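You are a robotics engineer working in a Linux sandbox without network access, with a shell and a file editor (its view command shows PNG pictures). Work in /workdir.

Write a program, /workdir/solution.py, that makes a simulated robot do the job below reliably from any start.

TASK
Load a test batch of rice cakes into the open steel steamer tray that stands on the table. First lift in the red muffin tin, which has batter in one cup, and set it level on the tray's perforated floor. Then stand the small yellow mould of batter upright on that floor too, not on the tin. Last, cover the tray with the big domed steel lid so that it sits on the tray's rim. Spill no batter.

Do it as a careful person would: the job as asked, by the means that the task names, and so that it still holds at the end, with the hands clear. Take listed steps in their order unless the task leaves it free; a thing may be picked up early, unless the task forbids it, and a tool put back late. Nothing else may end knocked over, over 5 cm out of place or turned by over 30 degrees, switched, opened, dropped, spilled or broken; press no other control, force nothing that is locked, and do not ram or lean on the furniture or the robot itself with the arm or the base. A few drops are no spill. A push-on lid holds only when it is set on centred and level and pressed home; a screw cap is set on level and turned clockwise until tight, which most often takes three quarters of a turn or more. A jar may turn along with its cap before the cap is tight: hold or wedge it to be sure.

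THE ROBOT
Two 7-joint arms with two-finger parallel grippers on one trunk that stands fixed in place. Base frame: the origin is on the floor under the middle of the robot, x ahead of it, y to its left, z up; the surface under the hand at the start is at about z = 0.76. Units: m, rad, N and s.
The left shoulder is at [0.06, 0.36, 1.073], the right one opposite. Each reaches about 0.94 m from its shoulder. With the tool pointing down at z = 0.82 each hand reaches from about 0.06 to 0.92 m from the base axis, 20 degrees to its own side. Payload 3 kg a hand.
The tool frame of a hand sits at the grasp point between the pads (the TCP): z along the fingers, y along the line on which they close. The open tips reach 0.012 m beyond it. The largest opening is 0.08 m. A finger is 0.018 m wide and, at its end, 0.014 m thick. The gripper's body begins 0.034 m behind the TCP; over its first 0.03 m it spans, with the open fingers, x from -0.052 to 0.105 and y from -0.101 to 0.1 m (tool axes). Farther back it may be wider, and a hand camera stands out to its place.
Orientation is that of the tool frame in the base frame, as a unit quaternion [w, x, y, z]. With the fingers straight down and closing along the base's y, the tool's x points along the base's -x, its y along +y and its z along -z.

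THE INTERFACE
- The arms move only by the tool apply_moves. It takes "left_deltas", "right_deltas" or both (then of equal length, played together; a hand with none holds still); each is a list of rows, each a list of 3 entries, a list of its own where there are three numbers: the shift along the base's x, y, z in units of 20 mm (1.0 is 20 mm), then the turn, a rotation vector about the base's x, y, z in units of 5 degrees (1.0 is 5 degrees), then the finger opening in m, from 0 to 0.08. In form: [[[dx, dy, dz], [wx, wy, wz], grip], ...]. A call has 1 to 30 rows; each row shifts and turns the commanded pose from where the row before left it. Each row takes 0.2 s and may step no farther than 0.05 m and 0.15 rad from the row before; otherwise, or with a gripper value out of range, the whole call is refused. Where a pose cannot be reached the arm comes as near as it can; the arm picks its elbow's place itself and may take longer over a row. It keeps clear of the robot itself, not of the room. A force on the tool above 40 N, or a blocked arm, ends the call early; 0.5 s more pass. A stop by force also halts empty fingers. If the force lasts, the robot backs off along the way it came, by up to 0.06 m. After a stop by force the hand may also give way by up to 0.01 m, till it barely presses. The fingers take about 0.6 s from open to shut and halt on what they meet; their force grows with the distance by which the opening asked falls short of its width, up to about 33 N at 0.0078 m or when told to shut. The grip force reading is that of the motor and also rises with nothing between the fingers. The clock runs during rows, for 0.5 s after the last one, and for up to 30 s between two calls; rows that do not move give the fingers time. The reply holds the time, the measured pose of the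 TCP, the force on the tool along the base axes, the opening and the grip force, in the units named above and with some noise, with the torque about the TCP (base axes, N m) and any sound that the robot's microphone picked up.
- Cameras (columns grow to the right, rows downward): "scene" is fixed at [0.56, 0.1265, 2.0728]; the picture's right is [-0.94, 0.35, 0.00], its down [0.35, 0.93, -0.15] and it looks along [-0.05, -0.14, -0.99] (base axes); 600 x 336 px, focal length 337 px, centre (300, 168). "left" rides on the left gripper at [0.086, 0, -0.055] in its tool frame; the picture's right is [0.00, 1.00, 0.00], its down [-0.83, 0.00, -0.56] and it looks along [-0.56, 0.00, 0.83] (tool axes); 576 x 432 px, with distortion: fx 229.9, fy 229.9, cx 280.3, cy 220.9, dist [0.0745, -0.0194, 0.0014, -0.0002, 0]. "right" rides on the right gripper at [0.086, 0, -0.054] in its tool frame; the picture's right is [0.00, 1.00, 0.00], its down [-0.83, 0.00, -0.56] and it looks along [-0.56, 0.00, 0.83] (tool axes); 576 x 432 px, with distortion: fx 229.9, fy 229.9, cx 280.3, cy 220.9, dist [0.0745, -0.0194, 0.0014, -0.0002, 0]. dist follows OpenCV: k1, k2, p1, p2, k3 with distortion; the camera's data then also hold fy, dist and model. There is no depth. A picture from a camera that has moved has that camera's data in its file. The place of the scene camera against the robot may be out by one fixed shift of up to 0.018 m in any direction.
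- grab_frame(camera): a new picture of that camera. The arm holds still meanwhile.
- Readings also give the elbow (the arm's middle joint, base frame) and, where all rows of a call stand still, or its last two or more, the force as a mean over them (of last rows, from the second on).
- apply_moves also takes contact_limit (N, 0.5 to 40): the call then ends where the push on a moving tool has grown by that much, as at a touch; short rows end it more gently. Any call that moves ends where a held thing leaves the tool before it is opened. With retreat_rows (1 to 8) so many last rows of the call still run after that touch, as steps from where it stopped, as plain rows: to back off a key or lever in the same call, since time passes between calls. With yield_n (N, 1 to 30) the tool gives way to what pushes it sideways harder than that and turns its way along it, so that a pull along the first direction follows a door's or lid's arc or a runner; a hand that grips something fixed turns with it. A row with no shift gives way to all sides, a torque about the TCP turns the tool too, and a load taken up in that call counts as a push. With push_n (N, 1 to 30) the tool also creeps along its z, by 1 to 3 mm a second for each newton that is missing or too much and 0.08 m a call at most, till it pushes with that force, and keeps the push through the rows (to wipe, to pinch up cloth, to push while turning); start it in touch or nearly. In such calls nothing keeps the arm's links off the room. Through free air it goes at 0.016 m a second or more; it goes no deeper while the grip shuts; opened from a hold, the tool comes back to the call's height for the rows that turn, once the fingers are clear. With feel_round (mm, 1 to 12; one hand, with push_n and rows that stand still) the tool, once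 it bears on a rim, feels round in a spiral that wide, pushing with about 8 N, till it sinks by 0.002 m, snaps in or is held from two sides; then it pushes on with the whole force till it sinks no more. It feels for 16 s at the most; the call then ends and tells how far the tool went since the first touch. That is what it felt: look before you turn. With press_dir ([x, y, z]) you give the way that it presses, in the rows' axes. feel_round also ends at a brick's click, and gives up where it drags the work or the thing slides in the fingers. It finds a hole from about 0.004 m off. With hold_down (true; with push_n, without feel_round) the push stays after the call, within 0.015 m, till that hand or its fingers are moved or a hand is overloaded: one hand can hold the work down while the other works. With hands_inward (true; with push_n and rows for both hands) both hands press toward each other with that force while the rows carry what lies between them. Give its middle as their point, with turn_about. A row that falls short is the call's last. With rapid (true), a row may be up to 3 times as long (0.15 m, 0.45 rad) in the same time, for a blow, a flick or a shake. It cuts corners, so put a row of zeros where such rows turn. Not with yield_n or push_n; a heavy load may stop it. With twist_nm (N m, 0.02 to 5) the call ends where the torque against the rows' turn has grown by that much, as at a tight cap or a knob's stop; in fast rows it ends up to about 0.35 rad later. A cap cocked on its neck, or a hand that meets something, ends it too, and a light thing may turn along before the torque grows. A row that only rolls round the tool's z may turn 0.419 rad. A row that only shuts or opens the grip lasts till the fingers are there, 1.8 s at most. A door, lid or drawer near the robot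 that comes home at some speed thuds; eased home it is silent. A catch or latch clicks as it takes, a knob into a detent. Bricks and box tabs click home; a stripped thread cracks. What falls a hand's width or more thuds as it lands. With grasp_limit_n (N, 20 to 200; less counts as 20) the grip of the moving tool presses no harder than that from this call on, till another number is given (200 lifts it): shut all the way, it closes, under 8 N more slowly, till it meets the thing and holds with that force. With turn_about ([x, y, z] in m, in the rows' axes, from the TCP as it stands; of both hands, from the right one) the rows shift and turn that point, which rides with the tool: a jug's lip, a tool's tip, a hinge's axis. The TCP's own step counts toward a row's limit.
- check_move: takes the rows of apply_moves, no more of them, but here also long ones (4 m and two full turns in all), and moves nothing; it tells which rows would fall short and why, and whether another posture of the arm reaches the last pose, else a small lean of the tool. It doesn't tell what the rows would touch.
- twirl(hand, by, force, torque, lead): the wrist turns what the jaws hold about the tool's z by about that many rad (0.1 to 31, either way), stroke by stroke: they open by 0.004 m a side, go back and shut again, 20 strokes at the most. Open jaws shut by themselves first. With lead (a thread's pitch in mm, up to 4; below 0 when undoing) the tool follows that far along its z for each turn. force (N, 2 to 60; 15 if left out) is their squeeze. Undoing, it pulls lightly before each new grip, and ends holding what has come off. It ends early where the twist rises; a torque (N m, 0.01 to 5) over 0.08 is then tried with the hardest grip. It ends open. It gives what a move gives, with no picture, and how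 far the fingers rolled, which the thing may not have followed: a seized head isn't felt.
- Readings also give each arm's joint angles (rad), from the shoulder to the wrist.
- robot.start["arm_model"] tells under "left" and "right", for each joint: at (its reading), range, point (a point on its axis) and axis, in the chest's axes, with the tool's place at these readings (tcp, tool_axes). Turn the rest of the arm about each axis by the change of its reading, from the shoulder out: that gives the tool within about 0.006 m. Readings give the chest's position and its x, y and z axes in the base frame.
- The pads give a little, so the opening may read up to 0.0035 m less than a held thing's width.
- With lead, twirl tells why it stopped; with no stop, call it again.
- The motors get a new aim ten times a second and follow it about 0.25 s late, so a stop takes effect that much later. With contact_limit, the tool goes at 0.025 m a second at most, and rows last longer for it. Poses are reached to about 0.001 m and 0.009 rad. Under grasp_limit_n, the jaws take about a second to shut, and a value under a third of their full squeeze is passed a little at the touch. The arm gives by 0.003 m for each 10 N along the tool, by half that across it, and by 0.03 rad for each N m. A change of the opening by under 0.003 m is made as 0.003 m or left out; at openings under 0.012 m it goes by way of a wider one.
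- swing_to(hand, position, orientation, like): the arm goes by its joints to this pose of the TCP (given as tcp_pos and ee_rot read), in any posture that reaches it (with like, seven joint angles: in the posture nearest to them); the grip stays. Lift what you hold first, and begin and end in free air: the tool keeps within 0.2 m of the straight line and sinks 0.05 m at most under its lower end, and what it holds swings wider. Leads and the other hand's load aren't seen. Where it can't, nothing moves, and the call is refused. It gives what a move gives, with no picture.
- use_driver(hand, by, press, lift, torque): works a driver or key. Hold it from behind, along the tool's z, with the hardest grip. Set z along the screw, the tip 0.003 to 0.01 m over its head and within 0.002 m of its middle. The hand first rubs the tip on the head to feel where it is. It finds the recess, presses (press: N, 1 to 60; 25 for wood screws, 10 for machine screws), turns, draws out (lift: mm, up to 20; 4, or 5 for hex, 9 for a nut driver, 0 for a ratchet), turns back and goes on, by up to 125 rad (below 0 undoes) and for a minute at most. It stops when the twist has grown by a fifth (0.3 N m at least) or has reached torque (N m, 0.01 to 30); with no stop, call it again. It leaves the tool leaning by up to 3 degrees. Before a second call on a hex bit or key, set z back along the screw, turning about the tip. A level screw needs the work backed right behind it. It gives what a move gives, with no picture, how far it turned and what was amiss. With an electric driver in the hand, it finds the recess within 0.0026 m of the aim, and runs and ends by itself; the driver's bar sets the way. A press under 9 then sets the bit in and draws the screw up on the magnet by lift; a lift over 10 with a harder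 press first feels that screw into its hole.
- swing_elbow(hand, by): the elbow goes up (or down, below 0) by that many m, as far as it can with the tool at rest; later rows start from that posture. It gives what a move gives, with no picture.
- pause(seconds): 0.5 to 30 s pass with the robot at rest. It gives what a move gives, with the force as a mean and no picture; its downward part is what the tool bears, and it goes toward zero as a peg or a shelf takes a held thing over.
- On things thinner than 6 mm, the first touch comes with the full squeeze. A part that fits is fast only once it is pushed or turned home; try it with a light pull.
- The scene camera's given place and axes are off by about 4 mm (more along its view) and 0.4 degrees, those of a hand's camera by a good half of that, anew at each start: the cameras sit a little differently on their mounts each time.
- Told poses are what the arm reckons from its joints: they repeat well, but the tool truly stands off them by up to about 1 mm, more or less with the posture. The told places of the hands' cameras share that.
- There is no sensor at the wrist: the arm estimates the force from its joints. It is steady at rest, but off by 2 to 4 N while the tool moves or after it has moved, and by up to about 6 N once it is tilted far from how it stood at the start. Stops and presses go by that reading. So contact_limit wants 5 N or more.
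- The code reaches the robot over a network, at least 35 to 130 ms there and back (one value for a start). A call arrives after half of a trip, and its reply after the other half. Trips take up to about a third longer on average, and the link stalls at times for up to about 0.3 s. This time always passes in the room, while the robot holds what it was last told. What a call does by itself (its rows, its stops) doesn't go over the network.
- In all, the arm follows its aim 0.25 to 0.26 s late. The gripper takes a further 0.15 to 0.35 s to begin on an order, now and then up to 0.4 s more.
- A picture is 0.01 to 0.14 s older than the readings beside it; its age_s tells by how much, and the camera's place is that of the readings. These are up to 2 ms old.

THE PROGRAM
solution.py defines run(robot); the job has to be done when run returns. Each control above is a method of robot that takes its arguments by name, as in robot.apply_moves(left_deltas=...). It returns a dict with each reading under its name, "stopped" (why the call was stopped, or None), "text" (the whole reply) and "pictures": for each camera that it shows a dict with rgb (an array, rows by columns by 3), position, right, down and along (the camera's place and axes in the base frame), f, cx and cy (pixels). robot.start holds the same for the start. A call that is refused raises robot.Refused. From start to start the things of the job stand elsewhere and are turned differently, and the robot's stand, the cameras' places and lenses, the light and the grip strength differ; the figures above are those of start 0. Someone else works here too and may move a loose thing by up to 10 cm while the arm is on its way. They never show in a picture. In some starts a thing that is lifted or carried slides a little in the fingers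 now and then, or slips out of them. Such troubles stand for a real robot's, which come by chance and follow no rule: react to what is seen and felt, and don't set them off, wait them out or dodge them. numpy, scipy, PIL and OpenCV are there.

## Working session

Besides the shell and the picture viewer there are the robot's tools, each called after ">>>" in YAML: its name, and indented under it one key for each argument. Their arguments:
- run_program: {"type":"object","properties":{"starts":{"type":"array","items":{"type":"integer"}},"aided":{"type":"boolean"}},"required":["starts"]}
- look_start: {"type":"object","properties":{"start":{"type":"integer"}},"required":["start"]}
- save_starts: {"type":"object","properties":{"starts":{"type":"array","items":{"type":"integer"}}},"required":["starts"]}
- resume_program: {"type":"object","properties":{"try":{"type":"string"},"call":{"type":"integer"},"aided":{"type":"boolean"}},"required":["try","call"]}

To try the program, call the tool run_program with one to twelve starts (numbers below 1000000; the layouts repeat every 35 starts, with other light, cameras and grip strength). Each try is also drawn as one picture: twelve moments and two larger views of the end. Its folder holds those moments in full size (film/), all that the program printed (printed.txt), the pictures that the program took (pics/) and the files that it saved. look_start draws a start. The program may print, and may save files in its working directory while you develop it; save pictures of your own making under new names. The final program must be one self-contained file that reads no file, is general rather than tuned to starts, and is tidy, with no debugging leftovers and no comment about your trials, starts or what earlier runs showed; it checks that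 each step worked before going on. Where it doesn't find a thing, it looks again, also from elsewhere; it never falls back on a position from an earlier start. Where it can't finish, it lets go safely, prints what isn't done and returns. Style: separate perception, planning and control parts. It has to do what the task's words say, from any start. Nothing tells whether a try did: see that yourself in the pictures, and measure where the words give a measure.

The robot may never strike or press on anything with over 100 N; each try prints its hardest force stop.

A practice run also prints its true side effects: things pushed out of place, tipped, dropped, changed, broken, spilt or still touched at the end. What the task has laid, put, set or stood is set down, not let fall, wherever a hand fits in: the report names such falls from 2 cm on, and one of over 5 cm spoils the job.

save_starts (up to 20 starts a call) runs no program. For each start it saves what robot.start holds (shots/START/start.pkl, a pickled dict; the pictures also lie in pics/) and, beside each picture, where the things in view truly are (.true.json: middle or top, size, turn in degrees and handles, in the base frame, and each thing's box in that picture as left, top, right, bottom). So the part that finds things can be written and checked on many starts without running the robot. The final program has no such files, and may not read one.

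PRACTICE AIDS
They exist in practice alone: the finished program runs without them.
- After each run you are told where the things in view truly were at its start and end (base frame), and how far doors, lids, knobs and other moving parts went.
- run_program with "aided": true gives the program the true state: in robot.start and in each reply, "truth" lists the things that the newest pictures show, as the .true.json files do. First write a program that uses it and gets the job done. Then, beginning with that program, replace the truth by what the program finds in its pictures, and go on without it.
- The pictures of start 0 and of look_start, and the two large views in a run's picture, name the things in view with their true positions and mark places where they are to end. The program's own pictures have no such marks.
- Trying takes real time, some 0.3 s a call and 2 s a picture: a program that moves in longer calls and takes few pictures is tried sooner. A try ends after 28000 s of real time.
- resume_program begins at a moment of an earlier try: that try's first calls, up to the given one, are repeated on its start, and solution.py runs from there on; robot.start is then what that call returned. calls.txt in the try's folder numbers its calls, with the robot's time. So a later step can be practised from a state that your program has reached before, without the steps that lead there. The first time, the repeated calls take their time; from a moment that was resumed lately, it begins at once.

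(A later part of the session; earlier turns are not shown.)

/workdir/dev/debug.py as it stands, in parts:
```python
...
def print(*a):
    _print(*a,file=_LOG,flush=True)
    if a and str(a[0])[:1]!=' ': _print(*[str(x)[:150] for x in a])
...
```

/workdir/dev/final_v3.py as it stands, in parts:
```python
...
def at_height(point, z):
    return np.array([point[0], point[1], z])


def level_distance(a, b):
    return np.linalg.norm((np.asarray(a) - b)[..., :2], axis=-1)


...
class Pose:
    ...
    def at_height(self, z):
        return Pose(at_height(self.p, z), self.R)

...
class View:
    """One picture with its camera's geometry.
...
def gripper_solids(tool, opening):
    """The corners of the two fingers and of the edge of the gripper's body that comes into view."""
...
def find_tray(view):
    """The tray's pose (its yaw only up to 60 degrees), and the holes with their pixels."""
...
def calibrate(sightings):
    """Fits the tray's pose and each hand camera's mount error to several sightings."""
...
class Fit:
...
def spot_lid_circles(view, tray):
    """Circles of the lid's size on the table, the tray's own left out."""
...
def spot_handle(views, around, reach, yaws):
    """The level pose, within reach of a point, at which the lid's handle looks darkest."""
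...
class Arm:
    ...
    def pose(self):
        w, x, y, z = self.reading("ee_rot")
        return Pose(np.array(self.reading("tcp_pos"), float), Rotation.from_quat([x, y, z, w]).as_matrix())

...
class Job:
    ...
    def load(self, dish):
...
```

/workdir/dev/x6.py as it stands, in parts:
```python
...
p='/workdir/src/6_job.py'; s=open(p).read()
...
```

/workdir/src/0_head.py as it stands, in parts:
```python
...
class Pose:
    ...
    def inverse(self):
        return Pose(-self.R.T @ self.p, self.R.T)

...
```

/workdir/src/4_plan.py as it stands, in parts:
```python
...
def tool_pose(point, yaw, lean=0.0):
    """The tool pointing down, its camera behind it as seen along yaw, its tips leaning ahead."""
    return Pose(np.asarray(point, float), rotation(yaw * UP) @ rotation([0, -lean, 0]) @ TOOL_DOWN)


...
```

View /workdir/pics/c4444.png

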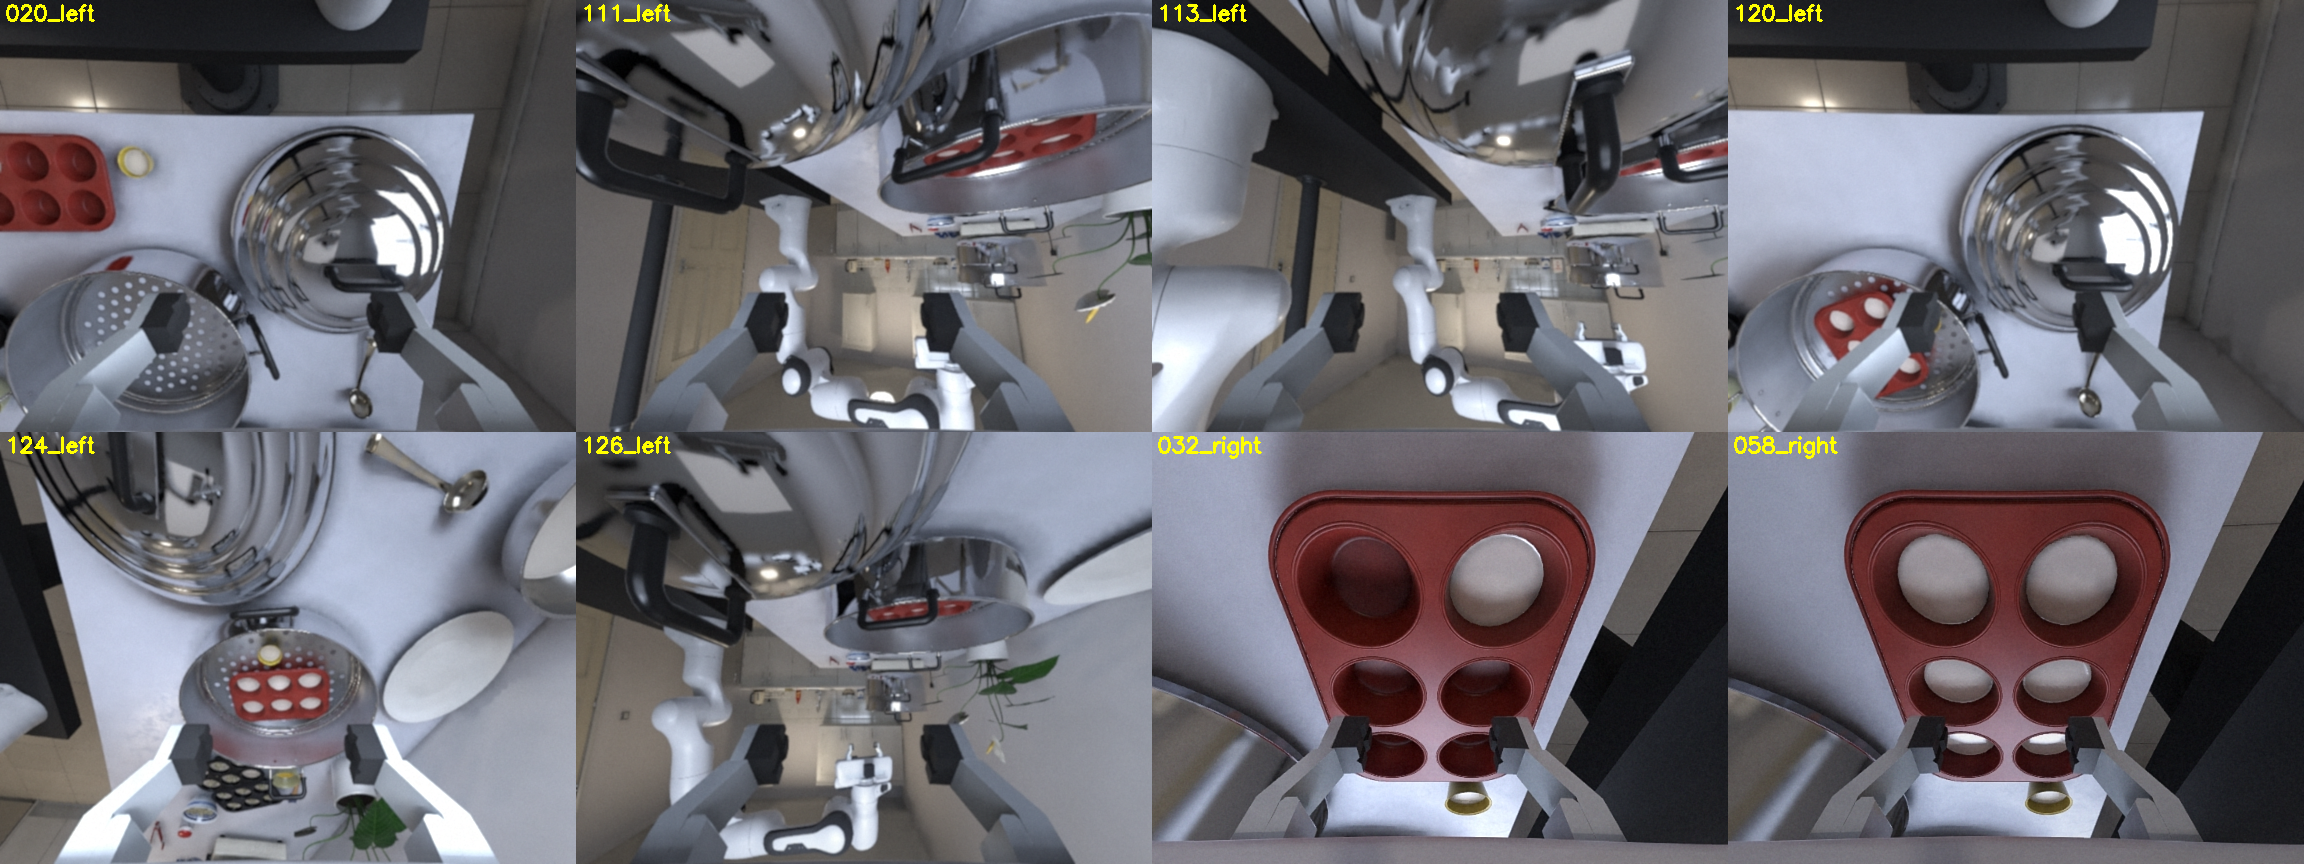

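```bash
cd /workdir && cat > dev/lidrough.py <<'E'
import sys,json,glob,cv2,numpy as np
from multiprocessing import Pool
sys.path.insert(0,'/workdir/dev')
import final_v3 as S
cv2.setNumThreads(1)
def view(d,n,err=np.zeros(6)):
    m=json.load(open(f'{d}/pics/{n}.json')); m['rgb']=cv2.imread(f'{d}/pics/{n}.png')[...,::-1]
    v=S.View(n.split('_')[1],m)
    side=v.name
    # tool pose from the camera's told pose
    Rc=np.column_stack([[0,1,0],[-0.829,0,-0.559],[-0.559,0,0.829]])
    R=v.told.R@Rc.T
    tool=S.Pose(v.told.p-R@S.CAMERA_IN_TOOL,R)
    return S.View(side,m,err,S.gripper_solids(tool,0.08))
def one(d):
    N=[j.split('/')[-1][:-5] for j in sorted(glob.glob(d+'/pics/*.json')) if '/000_' not in j]
    sight=[s for s in (S.find_tray(view(d,n)) for n in N[1:5]) if s]
    tray,errs=S.calibrate(sight)
    v=view(d,N[7],errs['left'])
    truth=tray.p+[-0.25,0.40,0]
    out=[d.split('/')[-1],N[7]]
    cs=S.spot_lid_circles(v,tray)
    out.append([((c.pose.p-truth)[:2]*1000).round().tolist() for c in cs])
    for reach in (0.03,0.04,0.05):
        o=[]
        for c in cs:
            h=S.spot_handle([v],S.at_height(c.pose.p,S.LID_ON_TABLE_Z),reach,np.radians(np.arange(0,180,7.5)))
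            if h.support>0.15: o.append(S.Fit(h.pose,c.support+h.support))
        if o:
            b=max(o,key=lambda f:f.support); out.append((int(1000*S.level_distance(b.pose.p,truth)),int(np.degrees(b.pose.yaw))-90,round(float(b.support),2)))
        else: out.append(None)
    return out
if __name__=='__main__':
    with Pool(4) as p:
        for o in p.imap(one,sorted(glob.glob('/workdir/runs/029_*')+glob.glob('/workdir/runs/036_*')+glob.glob('/workdir/runs/043_*'))): print(*o,flush=True)
E
OMP_NUM_THREADS=1 timeout 560 python dev/lidrough.py
```

```text
029_start2054 020_left [[21.0, 5.0]] (8, -1, 1.3) (8, -1, 1.29) (7, -1, 1.3)
029_start2092 020_left [[14.0, -2.0]] (1, 7, 1.3) (2, 7, 1.29) (0, 7, 1.3)
029_start2133 020_left [[2.0, 4.0]] (8, -1, 1.18) (7, -1, 1.16) (7, -1, 1.17)
029_start2158 020_left [[21.0, 18.0]] (7, -1, 1.1) (6, -1, 1.12) (7, -1, 1.12)
029_start2184 020_left [[10.0, 13.0]] (5, -1, 1.17) (7, -1, 1.18) (8, -1, 1.16)
029_start2205 019_left [[6.0, -2.0]] (5, -1, 1.18) (6, -1, 1.2) (8, -1, 1.2)
029_start2243 019_left [[9.0, 6.0]] (8, -1, 1.21) (4, -8, 1.2) (7, -1, 1.21)
029_start2282 019_left [[11.0, 3.0]] (10, -1, 1.13) (8, -1, 1.14) (9, -1, 1.15)
029_start2321 020_left [[9.0, 11.0]] (7, -1, 1.22) (5, -8, 1.2) (5, -1, 1.22)
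029_start2362 019_left [[1.0, 4.0]] (9, -1, 1.17) (6, -1, 1.17) (7, -1, 1.18)
029_start2400 019_left [[20.0, 4.0]] (4, -1, 1.34) (5, -1, 1.33) (3, -1, 1.33)
029_start2445 020_left [[12.0, 4.0]] (10, -1, 1.16) (7, -1, 1.13) (8, -1, 1.13)
036_start3034 020_left [[21.0, 6.0]] (6, -1, 1.34) (3, -1, 1.34) (5, -1, 1.34)
036_start3072 019_left [[14.0, -3.0]] (3, 7, 1.29) (2, 7, 1.29) (2, 7, 1.29)
036_start3113 019_left [[2.0, 1.0]] (9, -1, 1.16) (10, -1, 1.14) (7, -1, 1.16)
036_start3138 019_left [[11.0, 4.0]] (6, -1, 1.16) (7, -1, 1.17) (9, -1, 1.14)
036_start3164 020_left [[9.0, 13.0]] (10, -1, 1.17) (9, -1, 1.18) (8, -1, 1.19)
036_start3188 019_left [[10.0, 5.0]] (8, -1, 1.23) (9, -1, 1.22) (6, -1, 1.22)
036_start3220 019_left [[5.0, 7.0]] (8, -1, 1.2) (5, -1, 1.2) (6, -1, 1.2)
036_start3262 019_left [[8.0, 4.0]] (10, -1, 1.16) (7, -1, 1.14) (8, -1, 1.15)
036_start3301 020_left [[9.0, 7.0]] (5, -1, 1.2) (7, -1, 1.2) (6, -1, 1.19)
036_start3343 019_left [[10.0, 7.0]] (7, -1, 1.2) (6, -8, 1.19) (6, -1, 1.2)
036_start3381 019_left [[6.0, 3.0]] (6, -1, 1.2) (5, -1, 1.2) (7, -1, 1.21)
036_start3425 020_left [[12.0, 4.0]] (10, -1, 1.13) (5, -1, 1.12) (8, -1, 1.13)
043_start4026 019_left [[10.0, 6.0]] (7, -1, 1.21) (6, -8, 1.2) (6, -1, 1.2)
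043_start4064 019_left [[10.0, 6.0]] (7, -1, 1.19) (5, -1, 1.18) (6, -1, 1.19)
043_start4101 020_left [[13.0, 4.0]] (5, -1, 1.32) (2, -1, 1.27) (3, -1, 1.3)
043_start4139 019_left [[10.0, 3.0]] (8, -1, 1.2) (9, -1, 1.19) (5, -8, 1.19)
043_start4177 019_left [[14.0, 5.0]] (4, -1, 1.28) (5, -1, 1.3) (3, -1, 1.25)
043_start4215 019_left [[10.0, 7.0]] (5, -1, 1.19) (3, -8, 1.2) (4, -8, 1.2)
043_start4252 020_left [[5.0, 4.0]] (8, -1, 1.19) (10, -1, 1.18) (8, -1, 1.16)
043_start4290 019_left [[12.0, -1.0]] (2, -1, 1.34) (4, -1, 1.34) (3, -1, 1.33)
043_start4330 019_left [[10.0, 6.0]] (7, -1, 1.21) (6, -8, 1.21) (6, -1, 1.21)
043_start4368 020_left [[8.0, 3.0]] (6, -1, 1.14) (8, -1, 1.14) (9, -1, 1.14)
043_start4406 019_left [[10.0, 2.0]] (8, -1, 1.19) (5, -1, 1.19) (7, -1, 1.19)
043_start4444 020_left [[8.0, 4.0]] (6, -1, 1.14) (8, -1, 1.13) (5, -1, 1.12)
```

```bash
cd /workdir && cat > dev/lidrough2.py <<'E'
import sys; sys.path.insert(0,'/workdir/dev')
from lidrough import *
d='/workdir/runs/043_start4444'
Rc=np.column_stack([[0,1,0],[-0.829,0,-0.559],[-0.559,0,0.829]])
for n,a in (('111_left',.11),('113_left',-.11),('126_left',.11),('129_left',-.11)):
    v=view(d,n); R=v.told.R@Rc.T; tool=S.Pose(v.told.p-R@S.CAMERA_IN_TOOL,R)
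    lid=tool@S.tool_pose([-0.06,a,0.07],0.0,S.LID_LEAN).inverse()
    print(n,'guess',lid.p.round(3),round(np.degrees(lid.yaw),1))
N=[j.split('/')[-1][:-5] for j in sorted(glob.glob(d+'/pics/*.json')) if '/000_' not in j]
tray,errs=S.calibrate([s for s in (S.find_tray(view(d,n)) for n in N[1:5]) if s]); print(errs['left'].round(4))
rng=np.random.default_rng(0)
for k in range(10):
    v=view(d,'020_left',errs['left']+(k>0)*rng.normal(0,[.001]*3+[.002]*3))
    cs=S.spot_lid_circles(v,tray)
    print([c.pose.p[:2].round(3) for c in cs],[(h.pose.p[:2].round(3).tolist(),round(np.degrees(h.pose.yaw)),round(float(h.support),3)) for h in (S.spot_handle([v],S.at_height(cs[0].pose.p,S.LID_ON_TABLE_Z),r,np.radians(np.arange(0,180,7.5))) for r in (0.03,0.045))])
E
OMP_NUM_THREADS=1 python dev/lidrough2.py
```

```text
111_left guess [0.522 0.337 0.978] -112.7
113_left guess [0.523 0.336 0.978] -112.5
126_left guess [0.514 0.342 0.979] -90.1
129_left guess [0.514 0.343 0.978] -89.8
[ 0.0022 -0.0026 -0.0016  0.0002 -0.0006 -0.0002]
[array([0.528, 0.354])] [([0.516, 0.345], 90, 0.297), ([0.516, 0.345], 90, 0.297)]
[array([0.532, 0.354])] [([0.517, 0.345], 90, 0.293), ([0.517, 0.345], 90, 0.293)]
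[array([0.532, 0.35 ])] [([0.517, 0.341], 90, 0.282), ([0.517, 0.341], 90, 0.282)]
[array([0.528, 0.354])] [([0.516, 0.345], 90, 0.293), ([0.516, 0.345], 90, 0.293)]
[array([0.532, 0.354])] [([0.517, 0.345], 90, 0.293), ([0.517, 0.345], 90, 0.293)]
[array([0.528, 0.354])] [([0.516, 0.345], 90, 0.282), ([0.516, 0.345], 90, 0.282)]
[array([0.528, 0.35 ])] [([0.516, 0.344], 90, 0.282), ([0.516, 0.344], 90, 0.282)]
[array([0.532, 0.358])] [([0.517, 0.346], 90, 0.296), ([0.517, 0.346], 90, 0.296)]
[array([0.544, 0.366])] [([0.517, 0.345], 90, 0.286), ([0.517, 0.345], 90, 0.286)]
[array([0.528, 0.35 ])] [([0.516, 0.344], 90, 0.28), ([0.516, 0.344], 90, 0.28)]
```

```bash
cd /workdir && cmp solution.py runs/043_start4444/solution.py && cmp solution.py runs/036_start3034/solution.py && echo "same as the tried version" && python -c "import ast;ast.parse(open('solution.py').read())" && grep -nE "open\(|truth|pickle|imwrite|debug|TODO" solution.py; grep -n "print(" solution.py; cat runs/036_*/printed.txt runs/043_*/printed.txt | sort | uniq -c
```

```text
same as the tried version
1258:                print(f"While {name}: {setback}.")
1505:        print("Not done: " + "; ".join(name for name, _ in undone) + ".")
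1507:        print("Done: the tin and the mould stand in the tray, and the lid sits on its rim.")
     24 Done: the tin and the mould stand in the tray, and the lid sits on its rim.
      1 While covering the tray with the lid: it slipped out of the fingers.
      1 While covering the tray with the lid: the lid's handle is not where it was expected.
      4 While setting the tin on the tray's floor: it slipped out of the fingers.
```

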